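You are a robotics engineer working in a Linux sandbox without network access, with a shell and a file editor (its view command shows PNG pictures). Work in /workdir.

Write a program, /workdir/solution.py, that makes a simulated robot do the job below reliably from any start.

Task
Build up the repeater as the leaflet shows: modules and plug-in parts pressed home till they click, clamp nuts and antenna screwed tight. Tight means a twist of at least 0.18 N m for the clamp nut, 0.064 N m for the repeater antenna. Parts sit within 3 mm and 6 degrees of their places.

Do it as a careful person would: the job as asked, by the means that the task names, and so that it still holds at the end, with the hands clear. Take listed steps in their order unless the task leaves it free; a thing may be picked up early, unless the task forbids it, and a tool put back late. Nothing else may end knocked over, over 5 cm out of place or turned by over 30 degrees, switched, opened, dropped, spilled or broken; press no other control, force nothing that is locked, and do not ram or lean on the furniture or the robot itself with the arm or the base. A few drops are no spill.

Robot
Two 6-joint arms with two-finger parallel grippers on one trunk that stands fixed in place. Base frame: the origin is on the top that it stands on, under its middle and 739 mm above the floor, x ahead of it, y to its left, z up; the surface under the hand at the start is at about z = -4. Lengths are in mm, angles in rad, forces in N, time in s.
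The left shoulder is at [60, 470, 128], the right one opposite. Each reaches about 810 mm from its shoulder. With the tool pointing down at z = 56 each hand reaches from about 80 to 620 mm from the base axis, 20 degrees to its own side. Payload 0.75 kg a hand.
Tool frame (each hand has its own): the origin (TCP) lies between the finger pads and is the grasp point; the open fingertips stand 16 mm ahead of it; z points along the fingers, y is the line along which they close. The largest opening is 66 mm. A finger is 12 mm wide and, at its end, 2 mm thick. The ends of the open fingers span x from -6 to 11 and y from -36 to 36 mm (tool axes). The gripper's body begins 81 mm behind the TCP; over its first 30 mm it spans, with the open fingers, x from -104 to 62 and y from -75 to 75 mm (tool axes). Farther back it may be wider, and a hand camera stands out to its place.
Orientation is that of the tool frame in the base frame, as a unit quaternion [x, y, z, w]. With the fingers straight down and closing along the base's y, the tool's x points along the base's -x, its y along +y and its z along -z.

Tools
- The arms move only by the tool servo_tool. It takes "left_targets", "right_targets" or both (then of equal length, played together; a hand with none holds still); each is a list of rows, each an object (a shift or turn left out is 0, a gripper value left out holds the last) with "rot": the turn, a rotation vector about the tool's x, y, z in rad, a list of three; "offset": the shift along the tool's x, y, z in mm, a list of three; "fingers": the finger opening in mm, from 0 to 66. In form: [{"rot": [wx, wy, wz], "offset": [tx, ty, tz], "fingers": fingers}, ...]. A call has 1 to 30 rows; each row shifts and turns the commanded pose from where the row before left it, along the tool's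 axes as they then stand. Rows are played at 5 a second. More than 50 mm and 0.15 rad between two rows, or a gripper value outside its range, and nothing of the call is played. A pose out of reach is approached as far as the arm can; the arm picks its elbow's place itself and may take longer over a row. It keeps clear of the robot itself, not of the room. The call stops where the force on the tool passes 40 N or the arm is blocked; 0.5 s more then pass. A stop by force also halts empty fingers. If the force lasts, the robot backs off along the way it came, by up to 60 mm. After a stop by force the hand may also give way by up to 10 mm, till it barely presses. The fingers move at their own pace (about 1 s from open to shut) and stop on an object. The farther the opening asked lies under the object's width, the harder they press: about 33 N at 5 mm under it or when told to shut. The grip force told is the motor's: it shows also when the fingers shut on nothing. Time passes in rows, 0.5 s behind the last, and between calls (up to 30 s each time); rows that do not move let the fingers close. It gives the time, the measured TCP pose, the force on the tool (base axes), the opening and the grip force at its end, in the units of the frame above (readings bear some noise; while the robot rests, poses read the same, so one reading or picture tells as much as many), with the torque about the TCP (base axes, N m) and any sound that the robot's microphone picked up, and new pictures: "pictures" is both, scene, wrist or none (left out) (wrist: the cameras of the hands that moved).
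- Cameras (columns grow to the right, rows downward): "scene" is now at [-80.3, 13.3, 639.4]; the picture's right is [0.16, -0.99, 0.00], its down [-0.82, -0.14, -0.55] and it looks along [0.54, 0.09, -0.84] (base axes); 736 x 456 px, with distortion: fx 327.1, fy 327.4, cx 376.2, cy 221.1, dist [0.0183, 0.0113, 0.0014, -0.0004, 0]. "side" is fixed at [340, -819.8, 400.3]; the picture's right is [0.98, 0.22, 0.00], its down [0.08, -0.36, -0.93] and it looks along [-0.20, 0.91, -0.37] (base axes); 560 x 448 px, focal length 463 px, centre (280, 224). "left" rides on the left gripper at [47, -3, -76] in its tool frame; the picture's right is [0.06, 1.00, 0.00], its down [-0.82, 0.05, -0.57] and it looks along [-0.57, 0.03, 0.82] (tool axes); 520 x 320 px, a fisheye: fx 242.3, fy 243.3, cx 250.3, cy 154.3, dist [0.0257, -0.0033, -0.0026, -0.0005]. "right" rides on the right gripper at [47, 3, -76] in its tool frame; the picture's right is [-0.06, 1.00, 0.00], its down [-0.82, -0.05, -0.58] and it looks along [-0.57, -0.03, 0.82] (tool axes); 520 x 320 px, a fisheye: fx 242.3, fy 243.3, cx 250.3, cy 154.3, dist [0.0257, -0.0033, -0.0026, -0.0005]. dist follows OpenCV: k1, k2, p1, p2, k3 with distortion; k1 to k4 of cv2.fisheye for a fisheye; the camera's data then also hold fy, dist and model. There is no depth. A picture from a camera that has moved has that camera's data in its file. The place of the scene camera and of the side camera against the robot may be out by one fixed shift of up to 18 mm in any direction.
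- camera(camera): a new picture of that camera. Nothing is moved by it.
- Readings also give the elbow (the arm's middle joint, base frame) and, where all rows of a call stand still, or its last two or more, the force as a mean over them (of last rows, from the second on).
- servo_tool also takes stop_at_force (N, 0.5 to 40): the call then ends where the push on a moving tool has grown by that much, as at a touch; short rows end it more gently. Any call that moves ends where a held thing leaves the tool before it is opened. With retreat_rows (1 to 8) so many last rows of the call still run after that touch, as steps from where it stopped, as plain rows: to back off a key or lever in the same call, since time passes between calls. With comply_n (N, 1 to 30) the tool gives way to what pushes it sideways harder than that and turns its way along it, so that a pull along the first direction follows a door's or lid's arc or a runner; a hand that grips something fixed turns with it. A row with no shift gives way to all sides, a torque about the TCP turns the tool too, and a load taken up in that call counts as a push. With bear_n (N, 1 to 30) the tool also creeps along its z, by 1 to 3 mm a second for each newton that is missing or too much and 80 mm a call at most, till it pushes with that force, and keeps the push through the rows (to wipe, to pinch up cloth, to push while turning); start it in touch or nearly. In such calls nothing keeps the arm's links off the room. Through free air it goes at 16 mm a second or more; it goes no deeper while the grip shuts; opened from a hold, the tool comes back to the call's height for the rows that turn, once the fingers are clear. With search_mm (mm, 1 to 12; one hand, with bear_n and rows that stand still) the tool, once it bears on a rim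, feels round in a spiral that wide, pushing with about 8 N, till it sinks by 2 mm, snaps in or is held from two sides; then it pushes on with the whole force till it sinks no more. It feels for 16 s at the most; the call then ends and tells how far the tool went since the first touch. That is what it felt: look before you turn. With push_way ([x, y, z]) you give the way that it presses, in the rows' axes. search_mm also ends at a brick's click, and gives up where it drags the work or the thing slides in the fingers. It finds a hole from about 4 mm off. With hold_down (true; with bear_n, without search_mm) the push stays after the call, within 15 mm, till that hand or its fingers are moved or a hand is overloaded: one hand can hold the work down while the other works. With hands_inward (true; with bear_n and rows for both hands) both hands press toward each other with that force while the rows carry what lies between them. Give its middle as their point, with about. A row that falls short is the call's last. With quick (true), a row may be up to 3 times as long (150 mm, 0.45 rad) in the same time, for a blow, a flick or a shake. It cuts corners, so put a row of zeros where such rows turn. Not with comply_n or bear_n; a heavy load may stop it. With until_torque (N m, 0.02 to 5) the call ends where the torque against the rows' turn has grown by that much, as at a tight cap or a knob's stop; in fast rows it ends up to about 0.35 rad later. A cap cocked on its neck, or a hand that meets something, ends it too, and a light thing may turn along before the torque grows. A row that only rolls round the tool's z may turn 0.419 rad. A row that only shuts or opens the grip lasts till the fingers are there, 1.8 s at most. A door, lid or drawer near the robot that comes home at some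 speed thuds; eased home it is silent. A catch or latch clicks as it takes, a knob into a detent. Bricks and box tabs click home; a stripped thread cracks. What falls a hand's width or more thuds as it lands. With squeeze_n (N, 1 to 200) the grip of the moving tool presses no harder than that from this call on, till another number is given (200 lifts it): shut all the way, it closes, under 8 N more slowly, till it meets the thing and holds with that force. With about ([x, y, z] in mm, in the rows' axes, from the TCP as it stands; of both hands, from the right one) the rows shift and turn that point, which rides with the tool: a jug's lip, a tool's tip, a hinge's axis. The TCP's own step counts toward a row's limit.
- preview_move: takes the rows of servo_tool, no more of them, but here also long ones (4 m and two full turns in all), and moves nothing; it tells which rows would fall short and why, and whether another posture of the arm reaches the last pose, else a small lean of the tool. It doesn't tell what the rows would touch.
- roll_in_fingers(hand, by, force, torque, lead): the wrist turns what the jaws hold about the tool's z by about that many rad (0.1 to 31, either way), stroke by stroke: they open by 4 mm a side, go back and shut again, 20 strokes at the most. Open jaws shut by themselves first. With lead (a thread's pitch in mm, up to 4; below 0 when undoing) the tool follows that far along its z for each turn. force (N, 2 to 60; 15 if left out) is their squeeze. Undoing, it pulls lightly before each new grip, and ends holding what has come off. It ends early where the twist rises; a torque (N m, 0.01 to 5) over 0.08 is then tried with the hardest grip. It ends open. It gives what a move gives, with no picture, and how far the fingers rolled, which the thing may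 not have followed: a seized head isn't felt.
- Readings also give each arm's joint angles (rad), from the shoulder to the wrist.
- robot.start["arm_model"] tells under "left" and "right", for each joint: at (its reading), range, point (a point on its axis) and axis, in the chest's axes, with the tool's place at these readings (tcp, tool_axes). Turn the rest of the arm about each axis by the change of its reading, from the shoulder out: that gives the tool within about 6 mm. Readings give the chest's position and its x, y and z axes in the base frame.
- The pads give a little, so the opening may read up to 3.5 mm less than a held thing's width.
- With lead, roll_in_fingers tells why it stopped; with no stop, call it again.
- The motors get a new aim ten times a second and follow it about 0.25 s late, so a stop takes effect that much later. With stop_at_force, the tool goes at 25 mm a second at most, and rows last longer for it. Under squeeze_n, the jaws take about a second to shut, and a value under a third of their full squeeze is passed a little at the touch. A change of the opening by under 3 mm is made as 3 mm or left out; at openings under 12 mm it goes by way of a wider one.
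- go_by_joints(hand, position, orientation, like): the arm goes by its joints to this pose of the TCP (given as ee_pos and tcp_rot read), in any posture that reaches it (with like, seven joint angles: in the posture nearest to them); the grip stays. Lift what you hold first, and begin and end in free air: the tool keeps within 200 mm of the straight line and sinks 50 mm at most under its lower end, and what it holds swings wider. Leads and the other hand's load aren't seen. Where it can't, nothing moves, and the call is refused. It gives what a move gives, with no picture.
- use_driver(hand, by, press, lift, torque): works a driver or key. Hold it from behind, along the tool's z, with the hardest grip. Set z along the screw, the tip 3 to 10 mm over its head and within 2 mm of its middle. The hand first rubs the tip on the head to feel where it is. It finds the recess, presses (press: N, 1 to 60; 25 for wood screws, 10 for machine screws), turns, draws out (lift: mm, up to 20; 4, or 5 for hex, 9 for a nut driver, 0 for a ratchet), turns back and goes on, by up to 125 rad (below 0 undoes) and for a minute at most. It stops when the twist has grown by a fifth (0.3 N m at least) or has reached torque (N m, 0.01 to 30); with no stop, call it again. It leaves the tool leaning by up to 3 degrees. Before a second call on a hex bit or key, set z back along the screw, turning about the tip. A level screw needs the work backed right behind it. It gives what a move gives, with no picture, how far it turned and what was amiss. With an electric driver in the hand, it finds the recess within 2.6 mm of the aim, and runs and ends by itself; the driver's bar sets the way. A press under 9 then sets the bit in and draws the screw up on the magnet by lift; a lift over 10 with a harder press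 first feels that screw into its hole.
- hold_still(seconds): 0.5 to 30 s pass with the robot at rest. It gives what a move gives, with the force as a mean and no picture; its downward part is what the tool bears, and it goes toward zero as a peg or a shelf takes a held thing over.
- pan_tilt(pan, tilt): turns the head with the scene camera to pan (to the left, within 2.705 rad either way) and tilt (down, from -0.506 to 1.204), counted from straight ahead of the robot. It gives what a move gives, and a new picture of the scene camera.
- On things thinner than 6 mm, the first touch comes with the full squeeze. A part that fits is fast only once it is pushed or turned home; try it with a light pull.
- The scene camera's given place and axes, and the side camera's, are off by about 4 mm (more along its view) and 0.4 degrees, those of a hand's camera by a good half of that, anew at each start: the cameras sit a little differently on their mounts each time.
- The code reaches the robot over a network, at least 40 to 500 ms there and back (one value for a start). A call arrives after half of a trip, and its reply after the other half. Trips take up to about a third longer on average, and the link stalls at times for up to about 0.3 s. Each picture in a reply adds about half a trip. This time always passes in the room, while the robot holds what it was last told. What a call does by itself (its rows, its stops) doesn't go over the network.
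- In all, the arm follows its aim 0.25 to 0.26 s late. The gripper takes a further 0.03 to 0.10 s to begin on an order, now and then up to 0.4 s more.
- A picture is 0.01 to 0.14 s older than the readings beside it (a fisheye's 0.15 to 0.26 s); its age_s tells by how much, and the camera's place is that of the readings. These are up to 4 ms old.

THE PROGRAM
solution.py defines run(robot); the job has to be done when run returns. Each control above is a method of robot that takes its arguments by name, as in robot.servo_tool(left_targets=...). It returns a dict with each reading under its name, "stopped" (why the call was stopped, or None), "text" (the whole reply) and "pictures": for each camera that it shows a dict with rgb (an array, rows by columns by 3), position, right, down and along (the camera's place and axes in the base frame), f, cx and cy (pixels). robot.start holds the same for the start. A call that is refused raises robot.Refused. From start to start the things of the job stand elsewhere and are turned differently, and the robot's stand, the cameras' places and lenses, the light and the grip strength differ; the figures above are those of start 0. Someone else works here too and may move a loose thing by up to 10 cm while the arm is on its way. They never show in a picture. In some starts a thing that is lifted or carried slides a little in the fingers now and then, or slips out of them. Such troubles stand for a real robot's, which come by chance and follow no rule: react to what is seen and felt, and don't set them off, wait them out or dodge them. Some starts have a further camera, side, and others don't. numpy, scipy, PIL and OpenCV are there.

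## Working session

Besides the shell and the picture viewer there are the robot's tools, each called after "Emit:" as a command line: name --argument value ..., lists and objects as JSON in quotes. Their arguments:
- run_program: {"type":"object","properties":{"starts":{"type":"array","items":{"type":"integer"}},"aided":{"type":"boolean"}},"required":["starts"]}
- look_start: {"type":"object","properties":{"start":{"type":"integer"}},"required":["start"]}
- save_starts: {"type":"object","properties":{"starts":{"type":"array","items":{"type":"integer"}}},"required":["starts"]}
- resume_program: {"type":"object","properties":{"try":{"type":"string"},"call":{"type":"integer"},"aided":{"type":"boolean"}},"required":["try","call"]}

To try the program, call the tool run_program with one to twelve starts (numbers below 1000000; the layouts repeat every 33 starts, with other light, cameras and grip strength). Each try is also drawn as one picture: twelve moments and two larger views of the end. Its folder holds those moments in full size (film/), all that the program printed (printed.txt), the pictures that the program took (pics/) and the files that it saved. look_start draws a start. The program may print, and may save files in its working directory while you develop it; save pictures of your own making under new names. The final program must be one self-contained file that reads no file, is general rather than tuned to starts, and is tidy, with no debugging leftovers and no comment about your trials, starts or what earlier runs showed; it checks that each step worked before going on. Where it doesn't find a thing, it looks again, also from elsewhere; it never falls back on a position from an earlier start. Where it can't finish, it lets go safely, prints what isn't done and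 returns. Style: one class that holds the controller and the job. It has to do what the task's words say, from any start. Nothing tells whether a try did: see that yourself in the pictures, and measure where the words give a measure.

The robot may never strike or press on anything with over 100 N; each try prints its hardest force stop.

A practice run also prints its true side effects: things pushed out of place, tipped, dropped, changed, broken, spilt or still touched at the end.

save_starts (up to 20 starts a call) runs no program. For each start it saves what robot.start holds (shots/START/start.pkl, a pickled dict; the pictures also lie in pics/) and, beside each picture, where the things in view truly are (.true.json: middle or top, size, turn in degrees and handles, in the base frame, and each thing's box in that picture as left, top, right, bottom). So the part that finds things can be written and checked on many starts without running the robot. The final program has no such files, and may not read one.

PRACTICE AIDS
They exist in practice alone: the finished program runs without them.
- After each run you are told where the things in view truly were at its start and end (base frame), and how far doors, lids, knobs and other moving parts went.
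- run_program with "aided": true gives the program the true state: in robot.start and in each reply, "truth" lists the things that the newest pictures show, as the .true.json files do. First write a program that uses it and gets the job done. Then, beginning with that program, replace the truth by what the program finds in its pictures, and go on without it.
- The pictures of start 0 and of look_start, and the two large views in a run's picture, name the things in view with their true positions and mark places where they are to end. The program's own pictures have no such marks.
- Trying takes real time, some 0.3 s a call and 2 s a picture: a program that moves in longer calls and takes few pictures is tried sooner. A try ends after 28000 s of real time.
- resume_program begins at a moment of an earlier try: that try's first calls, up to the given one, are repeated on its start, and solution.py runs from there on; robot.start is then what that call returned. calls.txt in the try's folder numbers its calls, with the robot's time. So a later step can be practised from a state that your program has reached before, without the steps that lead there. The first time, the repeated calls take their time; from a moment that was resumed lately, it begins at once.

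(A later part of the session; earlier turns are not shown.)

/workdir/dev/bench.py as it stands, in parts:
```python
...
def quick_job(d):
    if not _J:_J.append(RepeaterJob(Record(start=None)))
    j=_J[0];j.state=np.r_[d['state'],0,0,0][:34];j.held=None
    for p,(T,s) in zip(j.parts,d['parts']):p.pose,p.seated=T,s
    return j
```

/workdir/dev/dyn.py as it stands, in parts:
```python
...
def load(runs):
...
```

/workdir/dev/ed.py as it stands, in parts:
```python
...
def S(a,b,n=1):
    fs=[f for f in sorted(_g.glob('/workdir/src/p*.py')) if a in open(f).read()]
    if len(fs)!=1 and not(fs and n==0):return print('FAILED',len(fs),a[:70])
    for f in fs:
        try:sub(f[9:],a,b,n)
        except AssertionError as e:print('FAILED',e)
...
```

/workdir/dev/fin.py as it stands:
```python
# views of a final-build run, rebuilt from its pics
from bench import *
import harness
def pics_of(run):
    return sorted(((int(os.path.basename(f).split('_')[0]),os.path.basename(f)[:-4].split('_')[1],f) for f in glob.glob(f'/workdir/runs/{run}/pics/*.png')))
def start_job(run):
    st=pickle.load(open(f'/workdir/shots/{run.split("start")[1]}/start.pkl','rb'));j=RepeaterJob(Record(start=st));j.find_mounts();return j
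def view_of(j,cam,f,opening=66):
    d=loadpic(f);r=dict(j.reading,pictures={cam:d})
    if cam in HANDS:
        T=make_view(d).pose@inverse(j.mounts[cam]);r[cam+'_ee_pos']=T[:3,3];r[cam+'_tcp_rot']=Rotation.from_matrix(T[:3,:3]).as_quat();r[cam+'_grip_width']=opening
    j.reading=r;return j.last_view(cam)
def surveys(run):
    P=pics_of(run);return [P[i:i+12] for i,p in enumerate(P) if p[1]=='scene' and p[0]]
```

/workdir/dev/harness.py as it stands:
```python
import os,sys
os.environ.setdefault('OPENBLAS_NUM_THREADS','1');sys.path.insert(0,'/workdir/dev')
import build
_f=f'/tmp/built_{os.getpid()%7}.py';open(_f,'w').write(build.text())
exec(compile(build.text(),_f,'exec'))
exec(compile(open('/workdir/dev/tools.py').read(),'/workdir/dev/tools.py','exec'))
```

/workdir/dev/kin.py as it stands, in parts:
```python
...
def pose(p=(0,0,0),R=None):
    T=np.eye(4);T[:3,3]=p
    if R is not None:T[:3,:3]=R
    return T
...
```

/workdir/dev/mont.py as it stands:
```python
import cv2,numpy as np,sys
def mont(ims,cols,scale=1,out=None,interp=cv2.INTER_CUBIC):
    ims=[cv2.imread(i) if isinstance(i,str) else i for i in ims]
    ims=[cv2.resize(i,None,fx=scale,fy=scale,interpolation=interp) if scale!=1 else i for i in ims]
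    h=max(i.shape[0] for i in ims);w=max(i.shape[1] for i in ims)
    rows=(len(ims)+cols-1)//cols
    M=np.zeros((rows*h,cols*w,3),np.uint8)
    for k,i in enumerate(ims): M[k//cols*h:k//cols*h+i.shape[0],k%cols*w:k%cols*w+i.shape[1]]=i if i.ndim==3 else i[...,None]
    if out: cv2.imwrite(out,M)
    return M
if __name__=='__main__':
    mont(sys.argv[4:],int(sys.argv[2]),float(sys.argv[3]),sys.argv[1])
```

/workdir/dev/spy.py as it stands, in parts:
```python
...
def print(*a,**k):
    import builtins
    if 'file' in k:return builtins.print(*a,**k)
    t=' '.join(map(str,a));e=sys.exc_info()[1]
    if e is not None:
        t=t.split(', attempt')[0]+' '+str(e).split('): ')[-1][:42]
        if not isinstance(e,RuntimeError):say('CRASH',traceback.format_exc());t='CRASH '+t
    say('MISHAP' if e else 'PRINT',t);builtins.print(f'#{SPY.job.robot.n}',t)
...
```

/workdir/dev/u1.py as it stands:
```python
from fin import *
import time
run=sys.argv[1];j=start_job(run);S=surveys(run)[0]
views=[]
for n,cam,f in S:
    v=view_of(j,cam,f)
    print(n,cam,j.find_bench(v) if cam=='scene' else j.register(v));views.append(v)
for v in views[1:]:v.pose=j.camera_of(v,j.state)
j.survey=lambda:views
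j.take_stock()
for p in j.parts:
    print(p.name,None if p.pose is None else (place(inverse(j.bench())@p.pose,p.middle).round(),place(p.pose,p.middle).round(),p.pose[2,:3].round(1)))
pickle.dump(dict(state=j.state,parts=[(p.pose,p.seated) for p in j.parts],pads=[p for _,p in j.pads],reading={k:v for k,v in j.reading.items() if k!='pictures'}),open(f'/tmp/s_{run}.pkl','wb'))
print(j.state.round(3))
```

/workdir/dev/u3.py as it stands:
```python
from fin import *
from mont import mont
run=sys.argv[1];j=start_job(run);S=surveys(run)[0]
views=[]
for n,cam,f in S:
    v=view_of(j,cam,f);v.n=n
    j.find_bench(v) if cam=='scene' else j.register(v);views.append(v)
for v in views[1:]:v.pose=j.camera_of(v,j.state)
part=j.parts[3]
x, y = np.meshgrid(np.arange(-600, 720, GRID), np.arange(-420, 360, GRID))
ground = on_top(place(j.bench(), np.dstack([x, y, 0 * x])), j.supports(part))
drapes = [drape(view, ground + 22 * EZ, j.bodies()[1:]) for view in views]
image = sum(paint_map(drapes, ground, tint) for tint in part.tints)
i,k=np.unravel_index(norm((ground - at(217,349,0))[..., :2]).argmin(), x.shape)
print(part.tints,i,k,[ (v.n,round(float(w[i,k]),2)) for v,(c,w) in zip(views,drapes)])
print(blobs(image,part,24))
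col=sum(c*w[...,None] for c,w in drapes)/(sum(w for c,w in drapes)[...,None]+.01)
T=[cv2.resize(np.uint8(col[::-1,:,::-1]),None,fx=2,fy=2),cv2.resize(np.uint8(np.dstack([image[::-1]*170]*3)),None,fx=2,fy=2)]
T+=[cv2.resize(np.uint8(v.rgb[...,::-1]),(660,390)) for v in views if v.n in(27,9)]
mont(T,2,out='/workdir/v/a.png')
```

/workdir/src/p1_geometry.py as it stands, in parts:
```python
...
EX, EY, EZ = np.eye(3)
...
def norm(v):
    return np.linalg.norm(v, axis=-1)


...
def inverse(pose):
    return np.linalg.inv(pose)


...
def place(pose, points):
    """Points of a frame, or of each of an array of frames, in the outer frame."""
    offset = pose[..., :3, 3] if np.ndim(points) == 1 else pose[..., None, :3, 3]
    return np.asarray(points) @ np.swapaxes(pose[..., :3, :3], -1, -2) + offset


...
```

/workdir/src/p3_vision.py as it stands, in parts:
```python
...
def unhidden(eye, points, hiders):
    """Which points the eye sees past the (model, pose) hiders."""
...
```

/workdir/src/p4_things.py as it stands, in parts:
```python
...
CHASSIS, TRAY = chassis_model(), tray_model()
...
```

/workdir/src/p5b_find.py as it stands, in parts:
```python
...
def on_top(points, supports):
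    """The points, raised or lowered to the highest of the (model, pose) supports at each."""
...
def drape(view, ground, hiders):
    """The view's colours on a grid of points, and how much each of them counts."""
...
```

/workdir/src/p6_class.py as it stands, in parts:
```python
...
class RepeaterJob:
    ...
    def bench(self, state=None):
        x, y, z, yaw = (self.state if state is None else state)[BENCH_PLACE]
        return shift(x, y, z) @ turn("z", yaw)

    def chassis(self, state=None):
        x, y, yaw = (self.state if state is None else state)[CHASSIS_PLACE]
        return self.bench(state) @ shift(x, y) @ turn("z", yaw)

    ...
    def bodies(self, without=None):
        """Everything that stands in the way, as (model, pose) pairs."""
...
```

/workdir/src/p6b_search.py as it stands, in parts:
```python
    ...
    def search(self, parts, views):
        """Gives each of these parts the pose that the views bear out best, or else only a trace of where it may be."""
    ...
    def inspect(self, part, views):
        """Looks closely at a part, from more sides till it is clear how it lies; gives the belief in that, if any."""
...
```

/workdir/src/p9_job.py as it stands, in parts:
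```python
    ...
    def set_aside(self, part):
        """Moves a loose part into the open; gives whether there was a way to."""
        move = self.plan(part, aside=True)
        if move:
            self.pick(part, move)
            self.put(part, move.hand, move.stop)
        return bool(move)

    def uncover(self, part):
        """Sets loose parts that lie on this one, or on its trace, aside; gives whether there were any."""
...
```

View /workdir/v/a.png

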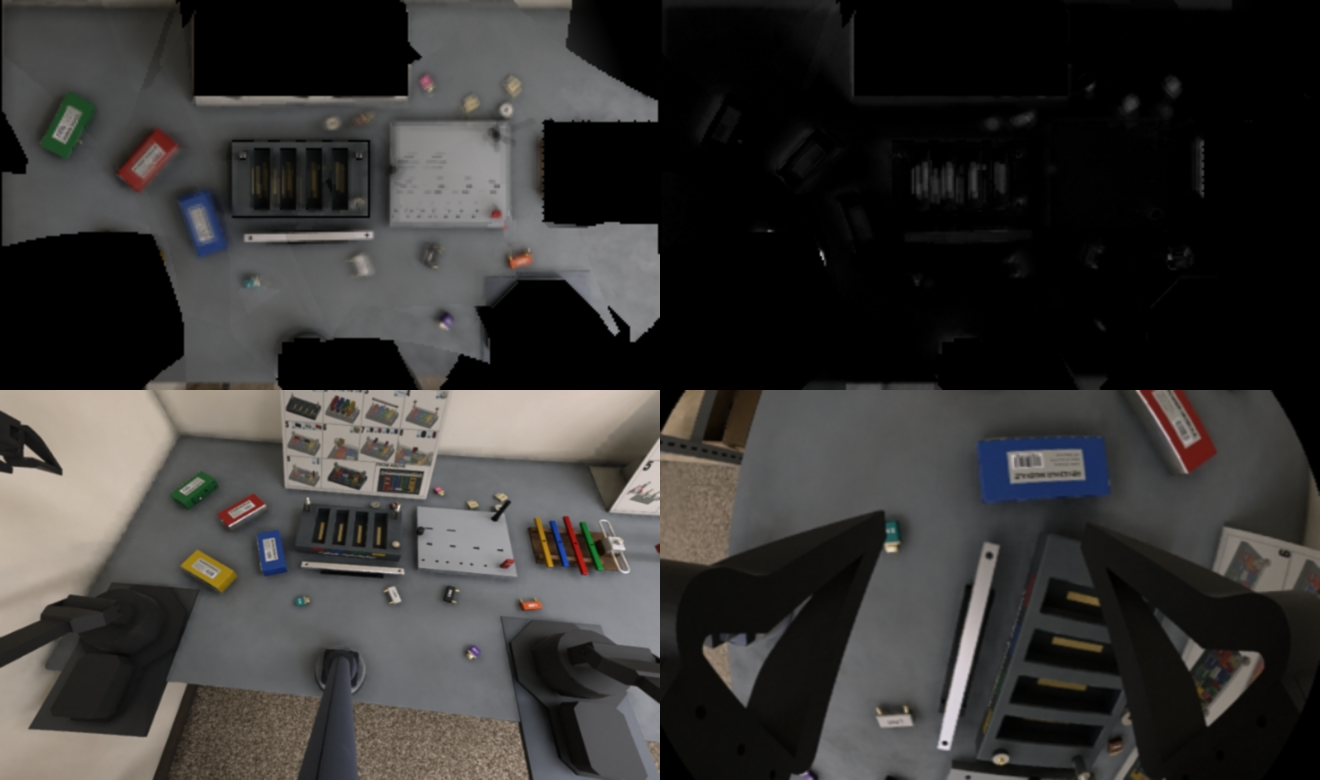

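```bash
cd /workdir && grep -n -A16 "^def unhidden" src/*.py; grep -n -B1 -A3 -E "^(STAND|ARM_BASES|ROOM|OTHER_KIT|LEAFLET)" src/*.py; cd dev; cat >> u3.py <<'E'
print([(v.n,round(float((w>0).mean()),2)) for v,(c,w) in zip(views,drapes)],views[0].pose[:3,3])
for k,b in enumerate(j.bodies()):print(k,unhidden(views[0].pose[:3,3],(ground+22*EZ)[::4,::4].reshape(-1,3),[b]).mean())
E
python u3.py 040_start484 | tail -14
```

```text
src/p3_vision.py:197:def unhidden(eye, points, hiders):
src/p3_vision.py-198-    """Which points the eye sees past the (model, pose) hiders."""
src/p3_vision.py-199-    seen = np.ones(len(points), bool)
src/p3_vision.py-200-    if not len(points):
src/p3_vision.py-201-        return seen
src/p3_vision.py-202-    middle = points.mean(0)
src/p3_vision.py-203-    way, breadth = eye - middle, norm(points - middle).max()
src/p3_vision.py-204-    for shape, pose in hiders:
src/p3_vision.py-205-        offset = pose[:3, 3] - middle
src/p3_vision.py-206-        if norm(offset - way * np.clip(offset @ way / (way @ way), 0, 1)) < breadth + shape.radius:
src/p3_vision.py-207-            into = inverse(pose)
src/p3_vision.py-208-            seen &= ~hidden(place(into, eye), place(into, points), shape.boxes, 1.0, True)
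src/p3_vision.py-209-    return seen
src/p3_vision.py-210-
src/p3_vision.py-211-
src/p3_vision.py-212-def outline(sight):
src/p3_vision.py-213-    """The edge samples of a model that a view shows, and how they move with the model."""
src/p4_things.py-50-TABLE = model(solid((-1500, -1500, -100), (1500, 1500, 0)))
src/p4_things.py:51:ROOM = model(solid((-800, -900, 0), (-600, 500, 900)), solid((-800, 362, 0), (1500, 600, 900)))
src/p4_things.py:52:OTHER_KIT = model(solid((485, -48, 0), (730, 92, 22)), solid((485, -85, 15), (730, 115, 50)),
src/p4_things.py-53-                  solid((640, -90, 0), (730, 110, 90)), solid((715, -150, 0), (1400, 400, 330)))
src/p4_things.py:54:LEAFLET = model(solid((-215, 0, -120), (215, 300, 0)))
src/p4_things.py:55:LEAFLET_AT = shift(0, 152, 0) @ turn("x", 56 * DEG)
src/p4_things.py:56:STAND = model(solid((-50, -50, 0), (50, 50, 60)), solid((-25, -58, 0), (25, 58, 45)), solid((-58, -25, 0), (58, 25, 45)),
src/p4_things.py-57-              solid((-200, -30, 0), (28, 30, 200)), solid((-250, -60, 200), (0, 60, 720)),
src/p4_things.py-58-              *(solid((-200, y - 106, -20), (60, y + 106, 80)) for y in (-470, 470)))
src/p4_things.py-59-ARM_BASE = model(*(solid((-x, -y, -20), (x, y, z)) for x, y, z in ((104, 43, 80), (43, 104, 80), (58, 24, 200), (24, 58, 200))))
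src/p4_things.py:60:ARM_BASES = [(ARM_BASE, shift(*shoulder[:2]) @ turn("z", angle)) for shoulder in SHOULDERS.values() for angle in (0, np.pi / 4)]
--
src/p5_kit.py-23-
src/p5_kit.py:24:STANDOFF = 48.0
src/p5_kit.py-25-ACROSS_X, ACROSS_Y, ACROSS_Z = turn("z", np.pi / 2), np.eye(4), turn("x", np.pi / 2)
src/p5_kit.py-26-UPRIGHT, UPSIDE_DOWN = np.eye(4), turn("x", np.pi)
src/p5_kit.py-27-ON_BACK, ON_FRONT = turn("x", -np.pi / 2), turn("x", np.pi / 2)
['yellow'] 64 66 [(9, 0.0), (10, 0.0), (11, 0.0), (13, 0.0), (14, 0.0), (16, 0.0), (21, 0.0), (23, 0.0), (26, 0.0), (27, 0.0), (29, 0.0), (30, 0.0)]
[(np.int64(0), np.int64(109)), (np.int64(104), np.int64(143)), (np.int64(169), np.int64(89)), (np.int64(194), np.int64(75)), (np.int64(0), np.int64(214)), (np.int64(144), np.int64(246)), (np.int64(111), np.int64(268)), (np.int64(194), np.int64(271))]
[(9, 0.0), (10, 0.22), (11, 0.22), (13, 0.15), (14, 0.14), (16, 0.17), (21, 0.2), (23, 0.2), (26, 0.3), (27, 0.21), (29, 0.18), (30, 0.17)] [-86.39   7.49 631.8 ]
0 1.0
1 1.0
2 0.9879518072289156
3 0.9444307843619375
4 0.9864765183181706
5 0.9127120727809196
6 0.0
7 0.9532825178264077
8 0.9518072289156626
9 0.9397590361445783
10 0.9382837472338333
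```

```bash
cd /workdir && cp -r src src_bak_ctx16; sed -n 178,196p src/p3_vision.py; cat dev/bS.py dev/mkS.py; ls ds | wc -l; du -sh ds
```

```text
def band(diameter, levels):
    """The edges of a round wall alone."""
    edges = rod(diameter, levels, "light").edges
    edges[:, 9:12] = -edges[:, 6:9]
    return edges[abs(edges[:, 8]) < 0.5]


def hidden(eye, points, boxes, margin, inside):
    """Which points have a box, grown by the margin, between them and the eye, or else lie inside one if that counts."""
    way = 1 / (eye - points + 1e-9).T
    result = np.zeros(len(points), bool)
    for low, high in boxes:
        near, far = (low - margin - points).T * way, (high + margin - points).T * way
        enter, leave = np.maximum.reduce(list(np.minimum(near, far))), np.minimum.reduce(list(np.maximum(near, far)))
        result |= (enter < leave) & ((leave if inside else enter) > 0) & (enter < 1)
    return result


# candidates of a search with their shares in the best views
import harness
from bR import *
c0=harness.recognise;R=[];O=[]
def rec(vs,part,feet,reach,hiders,*a):
    r=c0(vs,part,feet,reach,hiders,*a)
    if r.belief>.35:
        P=place(r.pose,part.middle)+at(0,0,4);g=P+np.array([[(a,b,0) for a in(-6,0,6)] for b in(-6,0,6)])
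        ws=np.array([drape(v,g,hiders)[1].mean() for v in VIEWS]);ks=[k for k in np.argsort(-ws) if VIEWS[k] is not vs[0]][:3]
        q=refit([VIEWS[k] for k in ks]+vs,part,r.pose,RESTING,hiders,0)
        R.append(dict(belief=r.belief,share=r.share,found=q.found,sought=q.sought,pose=r.pose,q=q.pose,taken=J.is_taken(part,r.pose)))
    r.belief=min(r.belief,.5) if FULL else r.belief
    return r
harness.recognise=rec
HARD={'knob':('302','313','325','292','346','250'),'left clamp':('255','288','321','311','294'),'black':('314','248','281','268')}
for tag,d in list(sets())[int(sys.argv[1])::2]:
    VIEWS=[fat(v) for v in d['views']]
    for nm in HARD:
        J=j=job_of(d);j.pads=d['pads'];p=named(j,nm);FULL=tag in HARD[nm]
        Ts=[T for n,T in d['true'].items() if nm.split()[-1] in n]
        if not Ts:continue
        for q in j.parts:
            if q.kind=='nut' and p.kind=='nut':q.pose=None
        p.pose=None;R=[];j.search([p],VIEWS)
        for r in R:
            r['pose'],r['q']=inverse(j.bench())@r['pose'],inverse(j.bench())@r['q'];e=[norm(place(r['pose'],p.middle)-place(T,p.middle)) for T in Ts];r['err'],r['which']=min(e),np.argmin(e)
        O.append(dict(tag=tag,nm=nm,full=FULL,R=R,n=len(Ts)))
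pickle.dump(O,open(f'/tmp/bS{sys.argv[1]}.pkl','wb'))
# dataset of first surveys: views, state, found poses, poses at first confirmed approach
from bench import *
import collections
os.makedirs('/workdir/ds',exist_ok=True);bad=collections.defaultdict(list);N=0
for run in runs(sys.argv[1]):
    f=f'/workdir/ds/{run}.pkl'
    if not os.path.exists(f):
        S=readspy(run)
        if S[0][0]!='search' or len(S[0][2]['views'])<10:continue
        d=dict(S[0][2]);d['parts']=S[1][2]['parts'];d['true']={};d['recs']=[]
        for tag,n,e in S:
            b=inverse(job_of(e).bench()) if tag=='approach' and e['name'] not in d['true'] else None
            if b is not None:d['true'][e['name']]=b@e['out']
            if tag=='rec' and e['name'] not in d['true'] and re.search('knob|nut|black|white',e['name']):d['recs'].append((n,e))
        d['pads']=job_at(run,100).pads;pickle.dump(d,open(f,'wb'))
    d=pickle.load(open(f,'rb'));j=job_of(d);N+=1
    for p in j.parts:
        Ts=[T for nm,T in d['true'].items() if nm==p.name or (p.kind in('nut','fuse') and p.kind in nm)]
        if len(Ts)<1+(p.kind in('nut','fuse')):continue
        if p.pose is None or min(norm(place(inverse(j.bench())@p.pose,p.middle)-place(T,p.middle)) for T in Ts)>14:bad[p.name].append(f'{run[-3:]}/L{int(run.split("start")[1])%33}')
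print(N)
for k,v in bad.items():print(k,len(v),*v)
57
276M	ds
```

```bash
cd /workdir/dev && cat bR.py | head -24; cat > u4.py <<'E'
from bench import *
from mont import mont
import json
x,y=np.meshgrid(np.arange(800,-100,-5),np.arange(850,-700,-5),indexing='ij');N=0;C=np.zeros(x.shape)
for f in sorted(glob.glob('/workdir/ds/*.pkl'))[::2]:
    d=pickle.load(open(f,'rb'));j=quick_job(d);V=[fat(v) for v in d['views']]
    for p in j.parts:p.pose=None
    g=np.dstack([x,y,0*x+j.bench()[2,3]+10]).astype(float)
    w=sum(drape(v,g,[])[1] for v in V[1:]);C+=w>.03;N+=1
im=np.uint8(np.dstack([C/N*200]*3));im=cv2.resize(im,None,fx=3.5,fy=3.5,interpolation=0)
for s in range(33):
    for t in json.load(open(f'/workdir/shots/{s}/pics/000_scene.true.json')):
        c=t.get('centre') or t.get('middle');cv2.circle(im,(int((850-c[1])*.7),int((800-c[0])*.7)),2,(0,0,255) if 'module' in t['name'] else (255,60,0),-1)
for c in((0,0),(60,470),(60,-470)):cv2.circle(im,(int((850-c[1])*.7),int((800-c[0])*.7)),70 if c[0] else 35,(0,200,0),1)
cv2.imwrite('/workdir/v/a.png',im)
E
python u4.py
```

```text
# rank of the true cell among blobs / rings
from bench import *
def rings(view,tops,radius):
    score,centres=0,pixels_of(view,tops)
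    for spoke in turn("z",np.arange(0,360,30)*DEG)[:,:3,0]:
        pixels=pixels_of(view,tops+radius*spoke)
        slope=lookup(edge_field(view,"any"),pixels)*(unit(pixels-centres)@[1,-1j])
        score+=np.maximum(abs(slope.real)-abs(slope.imag),0)/12
    return score
def sets():
    for f in sorted(glob.glob('/workdir/ds/0*.pkl')):yield f[-7:-4],pickle.load(open(f,'rb'))
    for k,d in enumerate(pickle.load(open('/workdir/dev/s346.pkl','rb'))[0][:6]):yield '346',dict(d,true={'squelch knob':shift(391,128,0)})
if __name__=='__main__':
  O=[]
  for tag,d in list(sets())[int(sys.argv[1])::2]:
    j=job_of(d);j.pads=d['pads'];views=[fat(v) for v in d['views']]
    x,y=np.meshgrid(np.arange(-600,720,GRID),np.arange(-420,360,GRID));p=named(j,'knob')
    for q in j.parts[4:]:
        if q.kind!='bar':q.pose=None
    ground=on_top(place(j.bench(),np.dstack([x,y,0*x])),j.supports(p));drapes=[drape(v,ground+8*EZ,j.bodies()[1:]) for v in views]
    for nm in('knob','nut'):
        p=named(j,nm);image=sum(paint_map(drapes,ground,t) for t in p.tints);R=[];t=time.time()
        for v,(_,w) in zip(views,drapes):
            r=0*w;r[w>0]=np.max([rings(v,ground[w>0]+at(a,b,p.top),p.size[0]/2) for a in(0,) for b in(0,)],0);R.append(r)Traceback (most recent call last):
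  File "/workdir/dev/u4.py", line 13, in <module>
    c=t.get('centre') or t.get('middle');cv2.circle(im,(int((850-c[1])*.7),int((800-c[0])*.7)),2,(0,0,255) if 'module' in t['name'] else (255,60,0),-1)
      ^^^^^
AttributeError: 'str' object has no attribute 'get'
```

View /workdir/v/a.png

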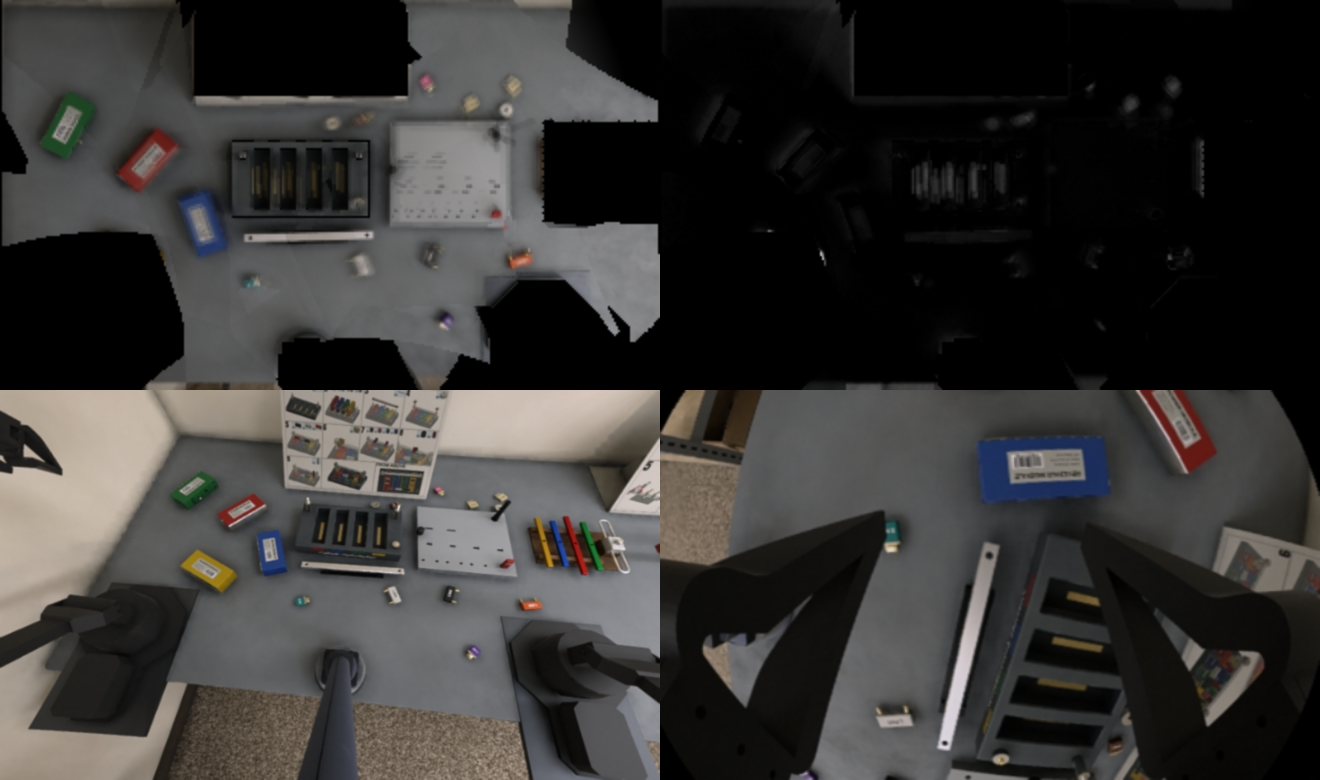

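```bash
cd /workdir/dev && head -c 500 ../shots/0/pics/000_scene.true.json; echo; python - <<'E'
import json
d=json.load(open('/workdir/shots/0/pics/000_scene.true.json'));print(type(d),list(d)[:5])
E
```

```text
{"time_s": 0.0, "things": [{"name": "clamp bar", "centre": [161.0, 145.0, 13.0], "size": [256.0, 16.0, 10.0], "yaw": -85.0, "tilt": 0, "foot_top_z": [8.0, 18.0], "box": [265, 277, 392, 295]}, {"name": "power module", "centre": [397.0, 431.0, 12.0], "size": [32.0, 120.0, 60.0], "yaw": -105.0, "tilt": 90, "foot_top_z": [-4.0, 28.0], "box": [213, 157, 266, 206]}, {"name": "receiver module", "centre": [53.0, 224.0, 12.0], "size": [32.0, 120.0, 60.0], "yaw": -87.0, "tilt": 90, "foot_top_z": [-4.0, 28
<class 'dict'> ['time_s', 'things']
```

```bash
cd /workdir/dev && sed -i "s|000_scene.true.json')):|000_scene.true.json'))['things']:|" u4.py && python u4.py && echo done
```

```text
done
```

View /workdir/v/a.png

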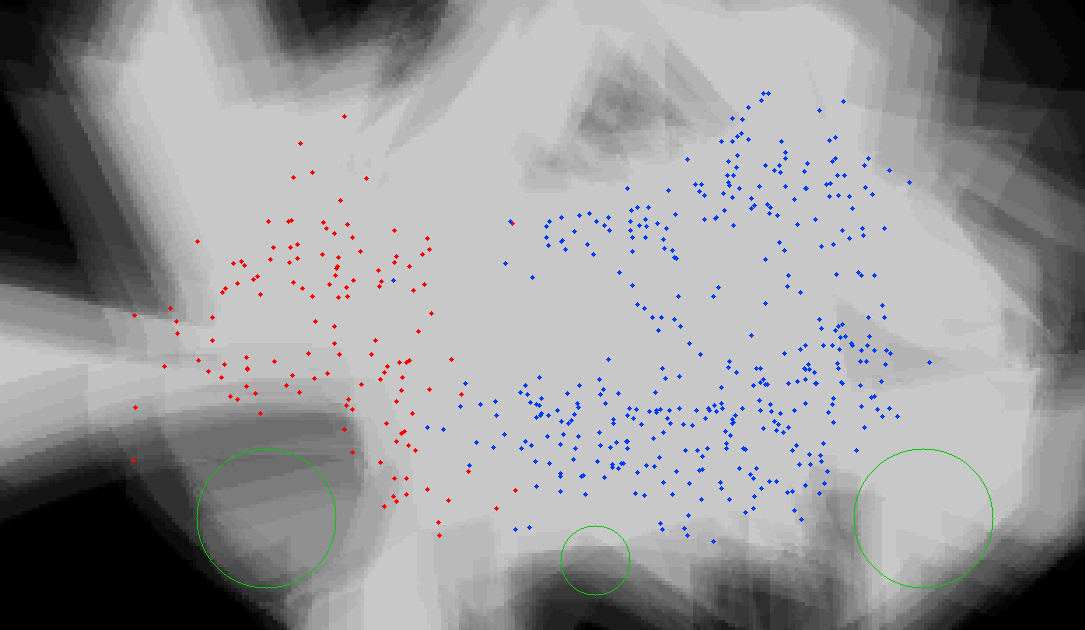

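```bash
cd /workdir/dev && cat ed.py && cat > bU.py <<'E'
# bU.py TAG k: full first search on the ds surveys -> /tmp/bU_TAG_k.pkl
from bench import *
O={}
for f in sorted(glob.glob('/workdir/ds/0*.pkl'))[int(sys.argv[2])::2]:
    d=pickle.load(open(f,'rb'));j=quick_job(d);j.pads=[];V=[fat(v) for v in d['views']]
    for p in j.parts:p.pose=None;p.ruled_out=[]
    t=time.process_time();j.search(j.parts,V);o={'t':time.process_time()-t}
    for p in j.parts:
        Ts=[T for nm,T in d['true'].items() if nm==p.name or (p.kind in('nut','fuse') and p.kind in nm)]
        if len(Ts)<1+(p.kind in('nut','fuse')):continue
        P=None if p.pose is None else place(inverse(j.bench())@p.pose,p.middle)
        o[p.name]=(999 if P is None else min(norm(P-place(T,p.middle)) for T in Ts),P)
    O[f[-7:-4]]=o
pickle.dump(O,open(f'/tmp/bU_{sys.argv[1]}_{sys.argv[2]}.pkl','wb'))
E
cat > bUs.py <<'E'
import pickle,sys,collections,numpy as np
for tag in sys.argv[1:]:
    O={};[O.update(pickle.load(open(f'/tmp/bU_{tag}_{k}.pkl','rb'))) for k in(0,1)];bad=collections.defaultdict(list)
    for r,o in sorted(O.items()):
        for nm,v in o.items():
            if nm!='t' and v[0]>14:bad[nm].append(r+('-' if v[1] is None else '(%d,%d)'%tuple(v[1][:2])))
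    print(tag,len(O),'time %.1f'%np.mean([o['t'] for o in O.values()]),sum(map(len,bad.values())))
    for k,v in sorted(bad.items()):print('  ',k,*v)
E
time (python bU.py old 0 & python bU.py old 1; wait); python bUs.py old
```

```text
def sub(f,a,b,n=1):
    f='/workdir/'+f if '/' in f else __import__('glob').glob(f'/workdir/src/{f}_*.py')[0]
    t=open(f).read();assert t.count(a)>=1,('missing',a[:60]);assert n==0 or t.count(a)==n,(t.count(a),a[:60]);open(f,'w').write(t.replace(a,b))
def swap(f,name,new):
    """replace def name (function or method) by new text"""
    import re
    f='/workdir/'+f if '/' in f else __import__('glob').glob(f'/workdir/src/{f}_*.py')[0]
    L=open(f).read().split('\n');i=[k for k,l in enumerate(L) if re.match(rf'(    )?def {name}\(',l)];assert len(i)==1,(name,i);i=i[0]
    ind=len(L[i])-len(L[i].lstrip());k=i+1
    while k<len(L) and (not L[k].strip() or len(L[k])-len(L[k].lstrip())>ind):k+=1
    while not L[k-1].strip():k-=1
    new=new.strip('\n').split('\n') if new.strip() else []
    if not new:
        while k<len(L)-1 and not L[k].strip():k+=1
    open(f,'w').write('\n'.join(L[:i]+new+L[k:]))
import glob as _g
def S(a,b,n=1):
    fs=[f for f in sorted(_g.glob('/workdir/src/p*.py')) if a in open(f).read()]
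    if len(fs)!=1 and not(fs and n==0):return print('FAILED',len(fs),a[:70])
    for f in fs:
        try:sub(f[9:],a,b,n)
        except AssertionError as e:print('FAILED',e)
def W(name,new):
    fs=[f for f in _g.glob('/workdir/src/p*.py') if f'def {name}(' in open(f).read()]
    if len(fs)!=1:return print('FAILED',name)
    swap(fs[0][9:],name,new)
old 57 time 12.0 21
   brown crystal 320(216,-274)
   control module 253(-460,102) 255(-398,-79) 265(-487,-85) 298(-488,-85) 306(-427,-74) 318(-490,-81)
   orange link 290(289,195)
   power module 284(-372,69) 297(-288,114) 322(-317,223)
   rear fuse 318(-58,111)
   right clamp nut 255(331,177) 284(338,-41) 288(325,178)
   squelch knob 288(429,-211) 296(382,-155)
   teal crystal 289- 322-
   transmitter module 249(-209,-141) 286(-34,-12)
real	6m19.889s
user	11m24.742s
sys	0m1.771s
```

```bash
cd /workdir/dev && cat > e1.py <<'E'
from ed import *
S("result |= (enter < leave) & ((leave if inside else enter) > 0) & (enter < 1)","result |= (enter < leave) & ((leave if inside else enter) > 0) & (leave < 1)")
E
python e1.py; grep -n "hidden(" ../src/*.py | grep -v unhidden; time (python bU.py new 0 & python bU.py new 1; wait); python bUs.py new
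```

```text
../src/p3_vision.py:186:def hidden(eye, points, boxes, margin, inside):
../src/p3_vision.py:208:            seen &= ~hidden(place(into, eye), place(into, points), shape.boxes, 1.0, True)
../src/p3_vision.py:228:    keep = lookup(view.clear, pixels) & ~hidden(eye, own, sight.model.screens, 0.15, False)
new 57 time 11.5 18
   brown crystal 265(83,-293)
   control module 253(-460,102) 255(-398,-79) 265(-487,-85) 298(-488,-85) 318(-490,-81)
   orange link 290(289,195)
   power module 284(-372,69) 297(-288,114) 322(-317,223)
   rear fuse 318(-58,111)
   right clamp nut 255(-342,-102) 284(338,-41) 288(325,178)
   squelch knob 288(429,-211) 296(382,-155)
   teal crystal 289-
   transmitter module 249(-209,-141)
real	6m8.794s
user	10m56.215s
sys	0m1.671s
```

```bash
cd /workdir/dev && cat > e2.py <<'E'
from ed import *
S('''    def fetch(self, part):''','''    def clear_chassis(self, part):
        """Looks closely at other loose parts that seem to lie on the chassis, and sets them aside if they do."""
        for other in self.parts:
            if other is part or other.seated or not is_over(other, CHASSIS, self.chassis()):
                continue
            if not self.inspect(other, []):
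                other.pose = None
            elif is_over(other, CHASSIS, self.chassis()):
                self.set_aside(other)

    def fetch(self, part):''')
S('''        if not self.clicked:
            self.uncover(part)
''','''        if not self.clicked:
            self.clear_chassis(part)
            self.uncover(part)
''')
S('''def lies_on(upper, lower):''','''def is_over(part, shape, pose):
    """Whether the part's middle is known to lie over a model at a pose."""
    return part.pose is not None and np.isfinite(on_top(place(part.pose, part.middle[None]), [(shape, pose)])).all()


def lies_on(upper, lower):''')
S('''elif part.pose is not None and np.isfinite(on_top(place(part.pose, part.middle[None]), [(TRAY, tray)])).all():''','''elif is_over(part, TRAY, tray):''')
E
python e2.py; python u1.py 040_start484 | grep module; grep -n -B2 -A14 '"antenna"' ../src/p5_kit.py | head -90; grep -n -i -A8 "def antenna" ../src/p4_things.py; grep -n -A12 "^CHASSIS\|def chassis" ../src/p4_things.py | head -40; ls ../runs/040_start483/pics/*.png | sed 's/.*\///' | sort -n | tail -110 | tr '\n' ' ' | sed 's/.png//g;s/_right/r/g;s/_left/l/g'
```

```text
power module (array([-305.,   36.,   16.]), array([417., 313.,  17.]), array([-1., -0.,  0.]))
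receiver module (array([-197.,  -89.,   16.]), array([289., 207.,  18.]), array([ 1., -0., -0.]))
control module (array([-462.,  103.,   16.]), array([486., 469.,  18.]), array([ 1., -0., -0.]))
transmitter module (array([-344., -164.,   16.]), array([217., 355.,  17.]), array([ 1.,  0., -0.]))
33-KINDS = {"module": (11, 0.06, (1, 1.3, 1)), "bar": (2, 0.05, (0.3, 0.5, 1)), "nut": (6, 0.15, (0.4, 0.4, 1)),
34-         "link": (2, 0.2, (0.5, 1, 0.5)), "fuse": (4.5, 0.4, (0.5, 1, 0.5)), "crystal": (2, 0.25, (0.5, 1, 0.5)),
35:         "knob": (2, 0.2, (0.5, 0.5, 1)), "key": (4, 0.15, (0.5, 1, 0.7)), "antenna": (3.5, 0.12, (1, 1, 1))}
36-FLAT_PLUGS = ("link", "fuse", "crystal", "key")
37-PLUGS = (*FLAT_PLUGS, "knob")
38-
39-
40-def part_of(name, kind, paint, shape, seat, depth, grasps, rests, turns, spots=()):
41-    """A part of the kit: its seat in the chassis's frame, how deep it goes in, and in how many turns it looks alike."""
42-    low, high = np.min(shape.boxes, (0, 1)), np.max(shape.boxes, (0, 1))
43-    corners = np.array(list(itertools.product(*zip(low, high))))
44-    skin = np.array(list(itertools.product(*(np.linspace(a, b, int((b - a) / 16) + 2) for a, b in zip(low, high)))))
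45-    middle, grasps = (low + high) / 2, np.vstack([rows[fits_hand(shape, rows)] for rows in grasps])
46-    slant = np.arccos(unit(place(grasps[:, :16].reshape(-1, 4, 4), HAND_CAMERA))[:, 2]) / DEG
47-    views = 0.04 * np.maximum(abs(slant - 34) - 16, 0) + 5 * (slant > 55)
48-    proud, tilt, side = KINDS[kind]
49-    return Record(
--
151-    shape = model(body, disc(at(0, 0, 84), 11.5, "any"))
152-    grasps = [pinches(ACROSS_X, 12, [(0, 0, 60), (0, 0, 45)], range(-75, 76, 15), [3])]
153:    part = part_of("antenna", "antenna", "dark", shape, SOCKET, 9, grasps, [ON_BACK], 24)
154-    part.stands = [shift(z=-12), *shift(z=-12) @ turn("z", np.arange(0, 360, 60) * DEG) @ turn("x", 0.11)]
155-    part.holder = TRAY_AT + (90, 80, 0)
156-    return part
157-
158-
159-def clamp_bar():
160-    shape = model(oblong(at(0, 0, 10), 255.5, 15.4, "light"), solid((-128, -8, 0), (128, 8, 10)),
161-                  *(disc(at(x, 0, 10), 6.6, "dark") for x in (-POST_X, POST_X)))
162-    grasps = [pinches(ACROSS_Y, 16, [(0, 0, 5), (-15, 0, 5), (15, 0, 5)], range(-30, 31, 10), [2.5, 1])]
163-    return part_of("clamp bar", "bar", "light", shape, (0, POST_Y, MODULE_TOP), STUD_TOP - MODULE_TOP, grasps, [UPRIGHT], 2)
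164-
165-
166-LINK_Y, FRONT_Y, REAR_Y = -48, -16, 14
167-
16:def chassis_model():
17-    pieces = [solid((-136, y - 7, 0), (136, y + 7, CHASSIS_TOP - 0.6)) for y in (-68.5, 67.5)]
18-    ribs = np.r_[-136, np.add.outer(list(BAYS.values()), (-16.8, 16.8)).ravel(), 136]
19-    pieces += [solid((a, -75, 0), (b, 75, CHASSIS_TOP - 0.6)) for a, b in ribs.reshape(-1, 2)]
20-    for paint, x in BAYS.items():
21-        pieces += [oblong(at(x, -0.9, CHASSIS_TOP - 0.5), 33.7, 122.1, "dark"), oblong(at(x, 0, 13), 8.5, 60.5, "light"),
22-                   oblong(at(x, -75.6, 32.5), 32.4, 9.1, paint, up=EZ)]
23-    for x in (-POST_X, POST_X):
24-        pieces += [disc(at(x, POST_Y, MODULE_TOP + 0.3), 14.1, "light"),
25-                   solid((x - 6, POST_Y - 6, 0), (x + 6, POST_Y + 6, MODULE_TOP)),
26-                   solid((x - 2.3, POST_Y - 2.3, 0), (x + 2.3, POST_Y + 2.3, STUD_TOP))]
27-    return model(*pieces, disc(SOCKET, 18.2, "light"), solid(SOCKET - (8, 8, 12), SOCKET + (8, 8, 0)),
28-                 solid(SOCKET - (2.5, 2.5, 0), SOCKET + (2.5, 2.5, 9)), solid((-136, -75, 0), (136, 75, BAY_FLOOR - 0.5)))
--
48:CHASSIS, TRAY = chassis_model(), tray_model()
49-BAR_PAD = model(solid((-88, -16, -BAR_REST), (88, 16, -1)))
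50-TABLE = model(solid((-1500, -1500, -100), (1500, 1500, 0)))
51-ROOM = model(solid((-800, -900, 0), (-600, 500, 900)), solid((-800, 362, 0), (1500, 600, 900)))
52-OTHER_KIT = model(solid((485, -48, 0), (730, 92, 22)), solid((485, -85, 15), (730, 115, 50)),
53-                  solid((640, -90, 0), (730, 110, 90)), solid((715, -150, 0), (1400, 400, 330)))
54-LEAFLET = model(solid((-215, 0, -120), (215, 300, 0)))
55-LEAFLET_AT = shift(0, 152, 0) @ turn("x", 56 * DEG)
56-STAND = model(solid((-50, -50, 0), (50, 50, 60)), solid((-25, -58, 0), (25, 58, 45)), solid((-58, -25, 0), (58, 25, 45)),
57-              solid((-200, -30, 0), (28, 30, 200)), solid((-250, -60, 200), (0, 60, 720)),
58-              *(solid((-200, y - 106, -20), (60, y + 106, 80)) for y in (-470, 470)))
59-ARM_BASE = model(*(solid((-x, -y, -20), (x, y, z)) for x, y, z in ((104, 43, 80), (43, 104, 80), (58, 24, 200), (24, 58, 200))))
60-ARM_BASES = [(ARM_BASE, shift(*shoulder[:2]) @ turn("z", angle)) for shoulder in SHOULDERS.values() for angle in (0, np.pi / 4)]
669r 671r 679r 683r 684r 685r 688r 691r 694r 702r 703r 704r 708r 710r 718r 722r 723r 724r 727r 732r 737r 738r 739r 743r 744r 745r 750r 755r 757r 759r 760r 764r 766r 767r 770r 776r 777r 779r 781r 786r 787r 788r 791r 795r 797r 799r 800r 802r 804r 805r 809r 811r 818r 822r 824r 825r 828r 833r 838r 843r 848r 853r 858r 863r 868r 873r 879r 884r 889r 894r 899r 905r 907r 908r 912r 913r 914r 917r 921r 931l 933l 937r 941r 942r 943r 946r 951r 956r 961r 966r 971r 976r 981r 987r 992r 997r 1002r 1007r 1012r 1017r 1023r 1024r 1025r 1029r 1030r 1031r 1034r 1038r 1039r 1086r 
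```

```bash
cd /workdir/dev && sed -n 140,150p ../src/p5_kit.py; cat > mp.py <<'E'
# mp.py RUN cols scale n... : montage of pics by file number
import sys,glob,cv2,numpy as np
from mont import mont
T=[];s=float(sys.argv[3])
for n in sys.argv[4:]:
    im=cv2.imread(glob.glob(f'/workdir/runs/{sys.argv[1]}/pics/{int(n):03d}_*.png')[0])[:260,110:410];im=cv2.resize(im,None,fx=s,fy=s,interpolation=cv2.INTER_AREA if s<1 else cv2.INTER_CUBIC)
    im=np.uint8(255*(im/255)**.6);cv2.putText(im,n,(3,14),0,.5,(0,255,255),1);T.append(im)
mont(T,int(sys.argv[2]),out='/workdir/v/a.png')
E
python mp.py 040_start483 6 .8 757 759 760 764 766 767 770 776 777 779 786 791 799 802 811 818 822 824 825 828 838 858 899 905
```

```text
    part = part_of(name, "nut", "light", shape, (x, POST_Y, MODULE_TOP + 10), STUD_TOP - MODULE_TOP - 10, grasps,
                   [UPRIGHT, UPSIDE_DOWN, ON_BACK, ON_FRONT, turn("x", 0.75), turn("x", -0.75)], 24)
    part.rests, part.stands = part.rests[:3], part.rests[3:]
    # Bare metal is light only where it mirrors a lamp.
    part.tints.append("warm")
    return part


def antenna():
    body = rod((15.8, 15, 12.5, 11.7), (0, 24, 38, 84), "dark")
    body.edges = body.edges[body.edges[:, 8] < 0.5]
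```

View /workdir/v/a.png

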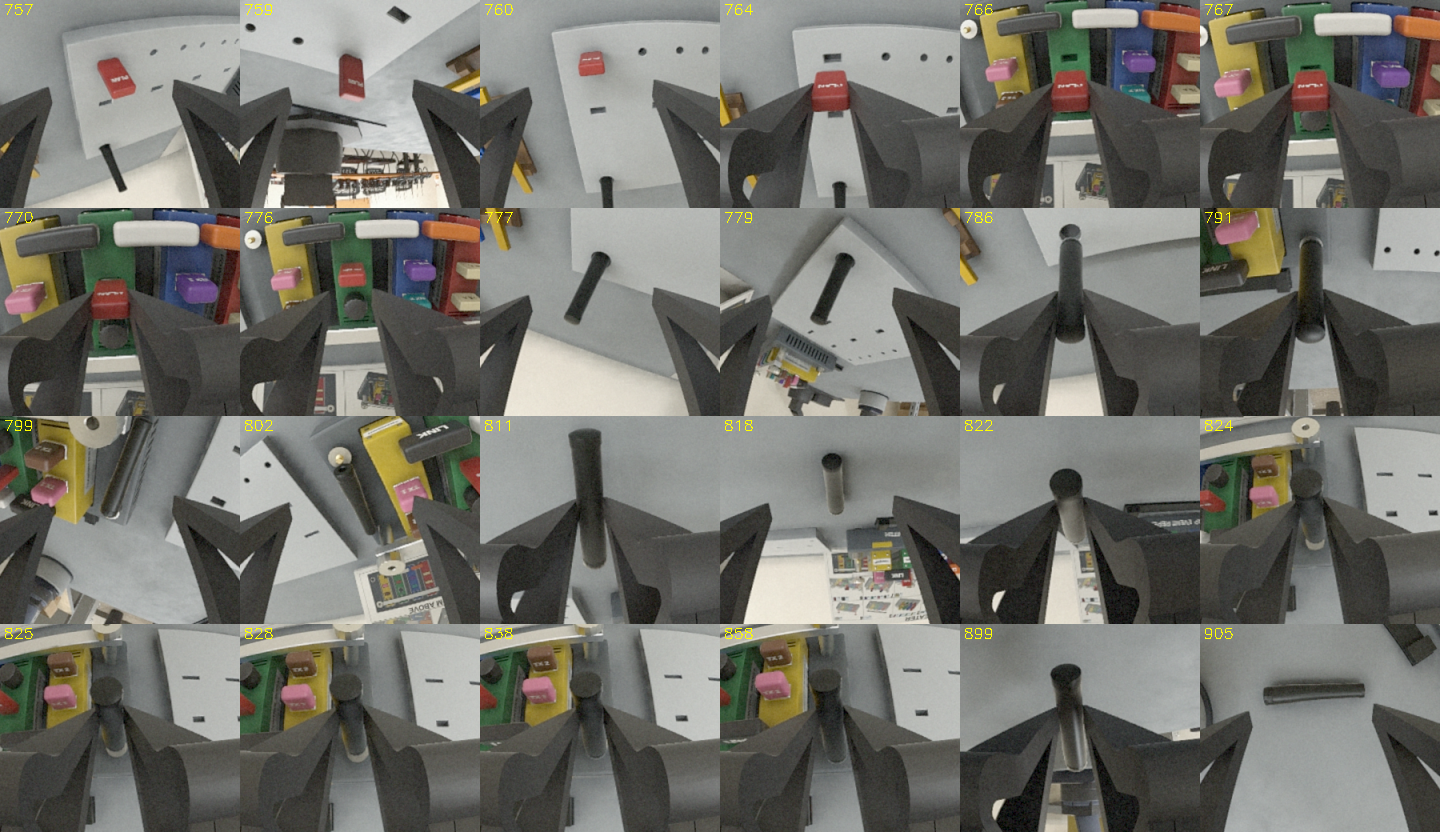

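```bash
cd /workdir/dev && for r in 480 474; do ls ../runs/040_start$r/pics/*.png | sed 's/.*\///' | sort -n | tail -62 | tr '\n' ' ' | sed 's/.png//g;s/_right/r/g;s/_left/l/g'; echo; done; cat ant.py; cat > mz.py <<'E'
# mz.py cols scale x0 y0 w h RUN:n,n.. : zoomed montage
import sys,glob,cv2,numpy as np
from mont import mont
T=[];s=float(sys.argv[2]);x,y,w,h=map(int,sys.argv[3:7])
for a in sys.argv[7:]:
  r,ns=a.split(':')
  for n in ns.split(','):
    im=cv2.imread(glob.glob(f'/workdir/runs/{r}/pics/{int(n):03d}_*.png')[0])[y:y+h,x:x+w];im=cv2.resize(im,None,fx=s,fy=s,interpolation=cv2.INTER_AREA if s<1 else cv2.INTER_CUBIC)
    im=np.uint8(255*(im/255)**.6);cv2.putText(im,r[-3:]+':'+n,(3,14),0,.5,(0,255,255),1);T.append(im)
mont(T,int(sys.argv[1]),out='/workdir/v/a.png')
E
python mz.py 6 2.3 205 10 100 190 040_start483:786,787,788,791,795,797
```

```text
774_scene 775r 776r 777r 778r 780r 782l 783l 784l 785l 786l 789r 791r 792r 793r 794r 796r 798l 799l 800l 802l 805r 806r 812r 813r 814r 817l 818l 819l 822r 823r 824r 831r 832r 833r 840r 841r 842r 850r 851r 852r 860r 862r 864r 868r 869r 870r 873r 878r 883r 888r 892r 900r 901r 902r 906r 907r 908r 911r 915r 916r 963r 
737r 741r 743r 744r 748r 753r 754r 755r 759r 761r 768r 772r 774r 775r 778r 783r 784r 785r 790r 791r 792r 795r 800r 801r 802r 806r 808r 809r 812r 817r 820r 823r 830r 832r 833r 837r 839r 840r 844r 848r 850r 851r 852r 856r 858r 859r 862r 870r 872r 874r 875r 879r 880r 881r 884r 888r 889r 936r 938r 940r 942r 972r 
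from bench import *
D=[]
for run in runs(sys.argv[1]):
    name='';tilt=None
    for l in open(f'/workdir/runs/{run}/dbg.txt'):
        m=re.match(r'#(\d+) \d+ +(.*)',l)
        if not m:continue
        n,s=int(m[1]),m[2]
        if s.startswith('BEGIN'):name=s[6:].strip();cur=None
        if 'antenna' not in name:continue
        if s.startswith('PLAN'):
            tilt=re.search(r'(-?\d+)>(-?\d+)',s);tilt=tilt[0] if tilt else None;slid=0
        if s.startswith('SLID'):slid+=1
        v=np.array([float(x) for x in re.findall(r'-?\d+\.?\d*',s)])
        if s.startswith('miss'):cur=[run[-3:],n,tilt,slid,v[:6],' IN ' in s,v[8],v[-1],None,''];D.append(cur)
        elif cur and s.startswith('check_seat') and cur[8] is None:cur[8]=v[[0,2,3,4]]
        elif cur and s.startswith('MISHAP'):cur[9]+=s[-20:]
np.set_printoptions(precision=1,suppress=True)
for d in D:print(d[0],d[1],d[2],'S'*d[3],d[4][:5],'IN' if d[5] else 'out',d[6],d[7],d[8],d[9])
```

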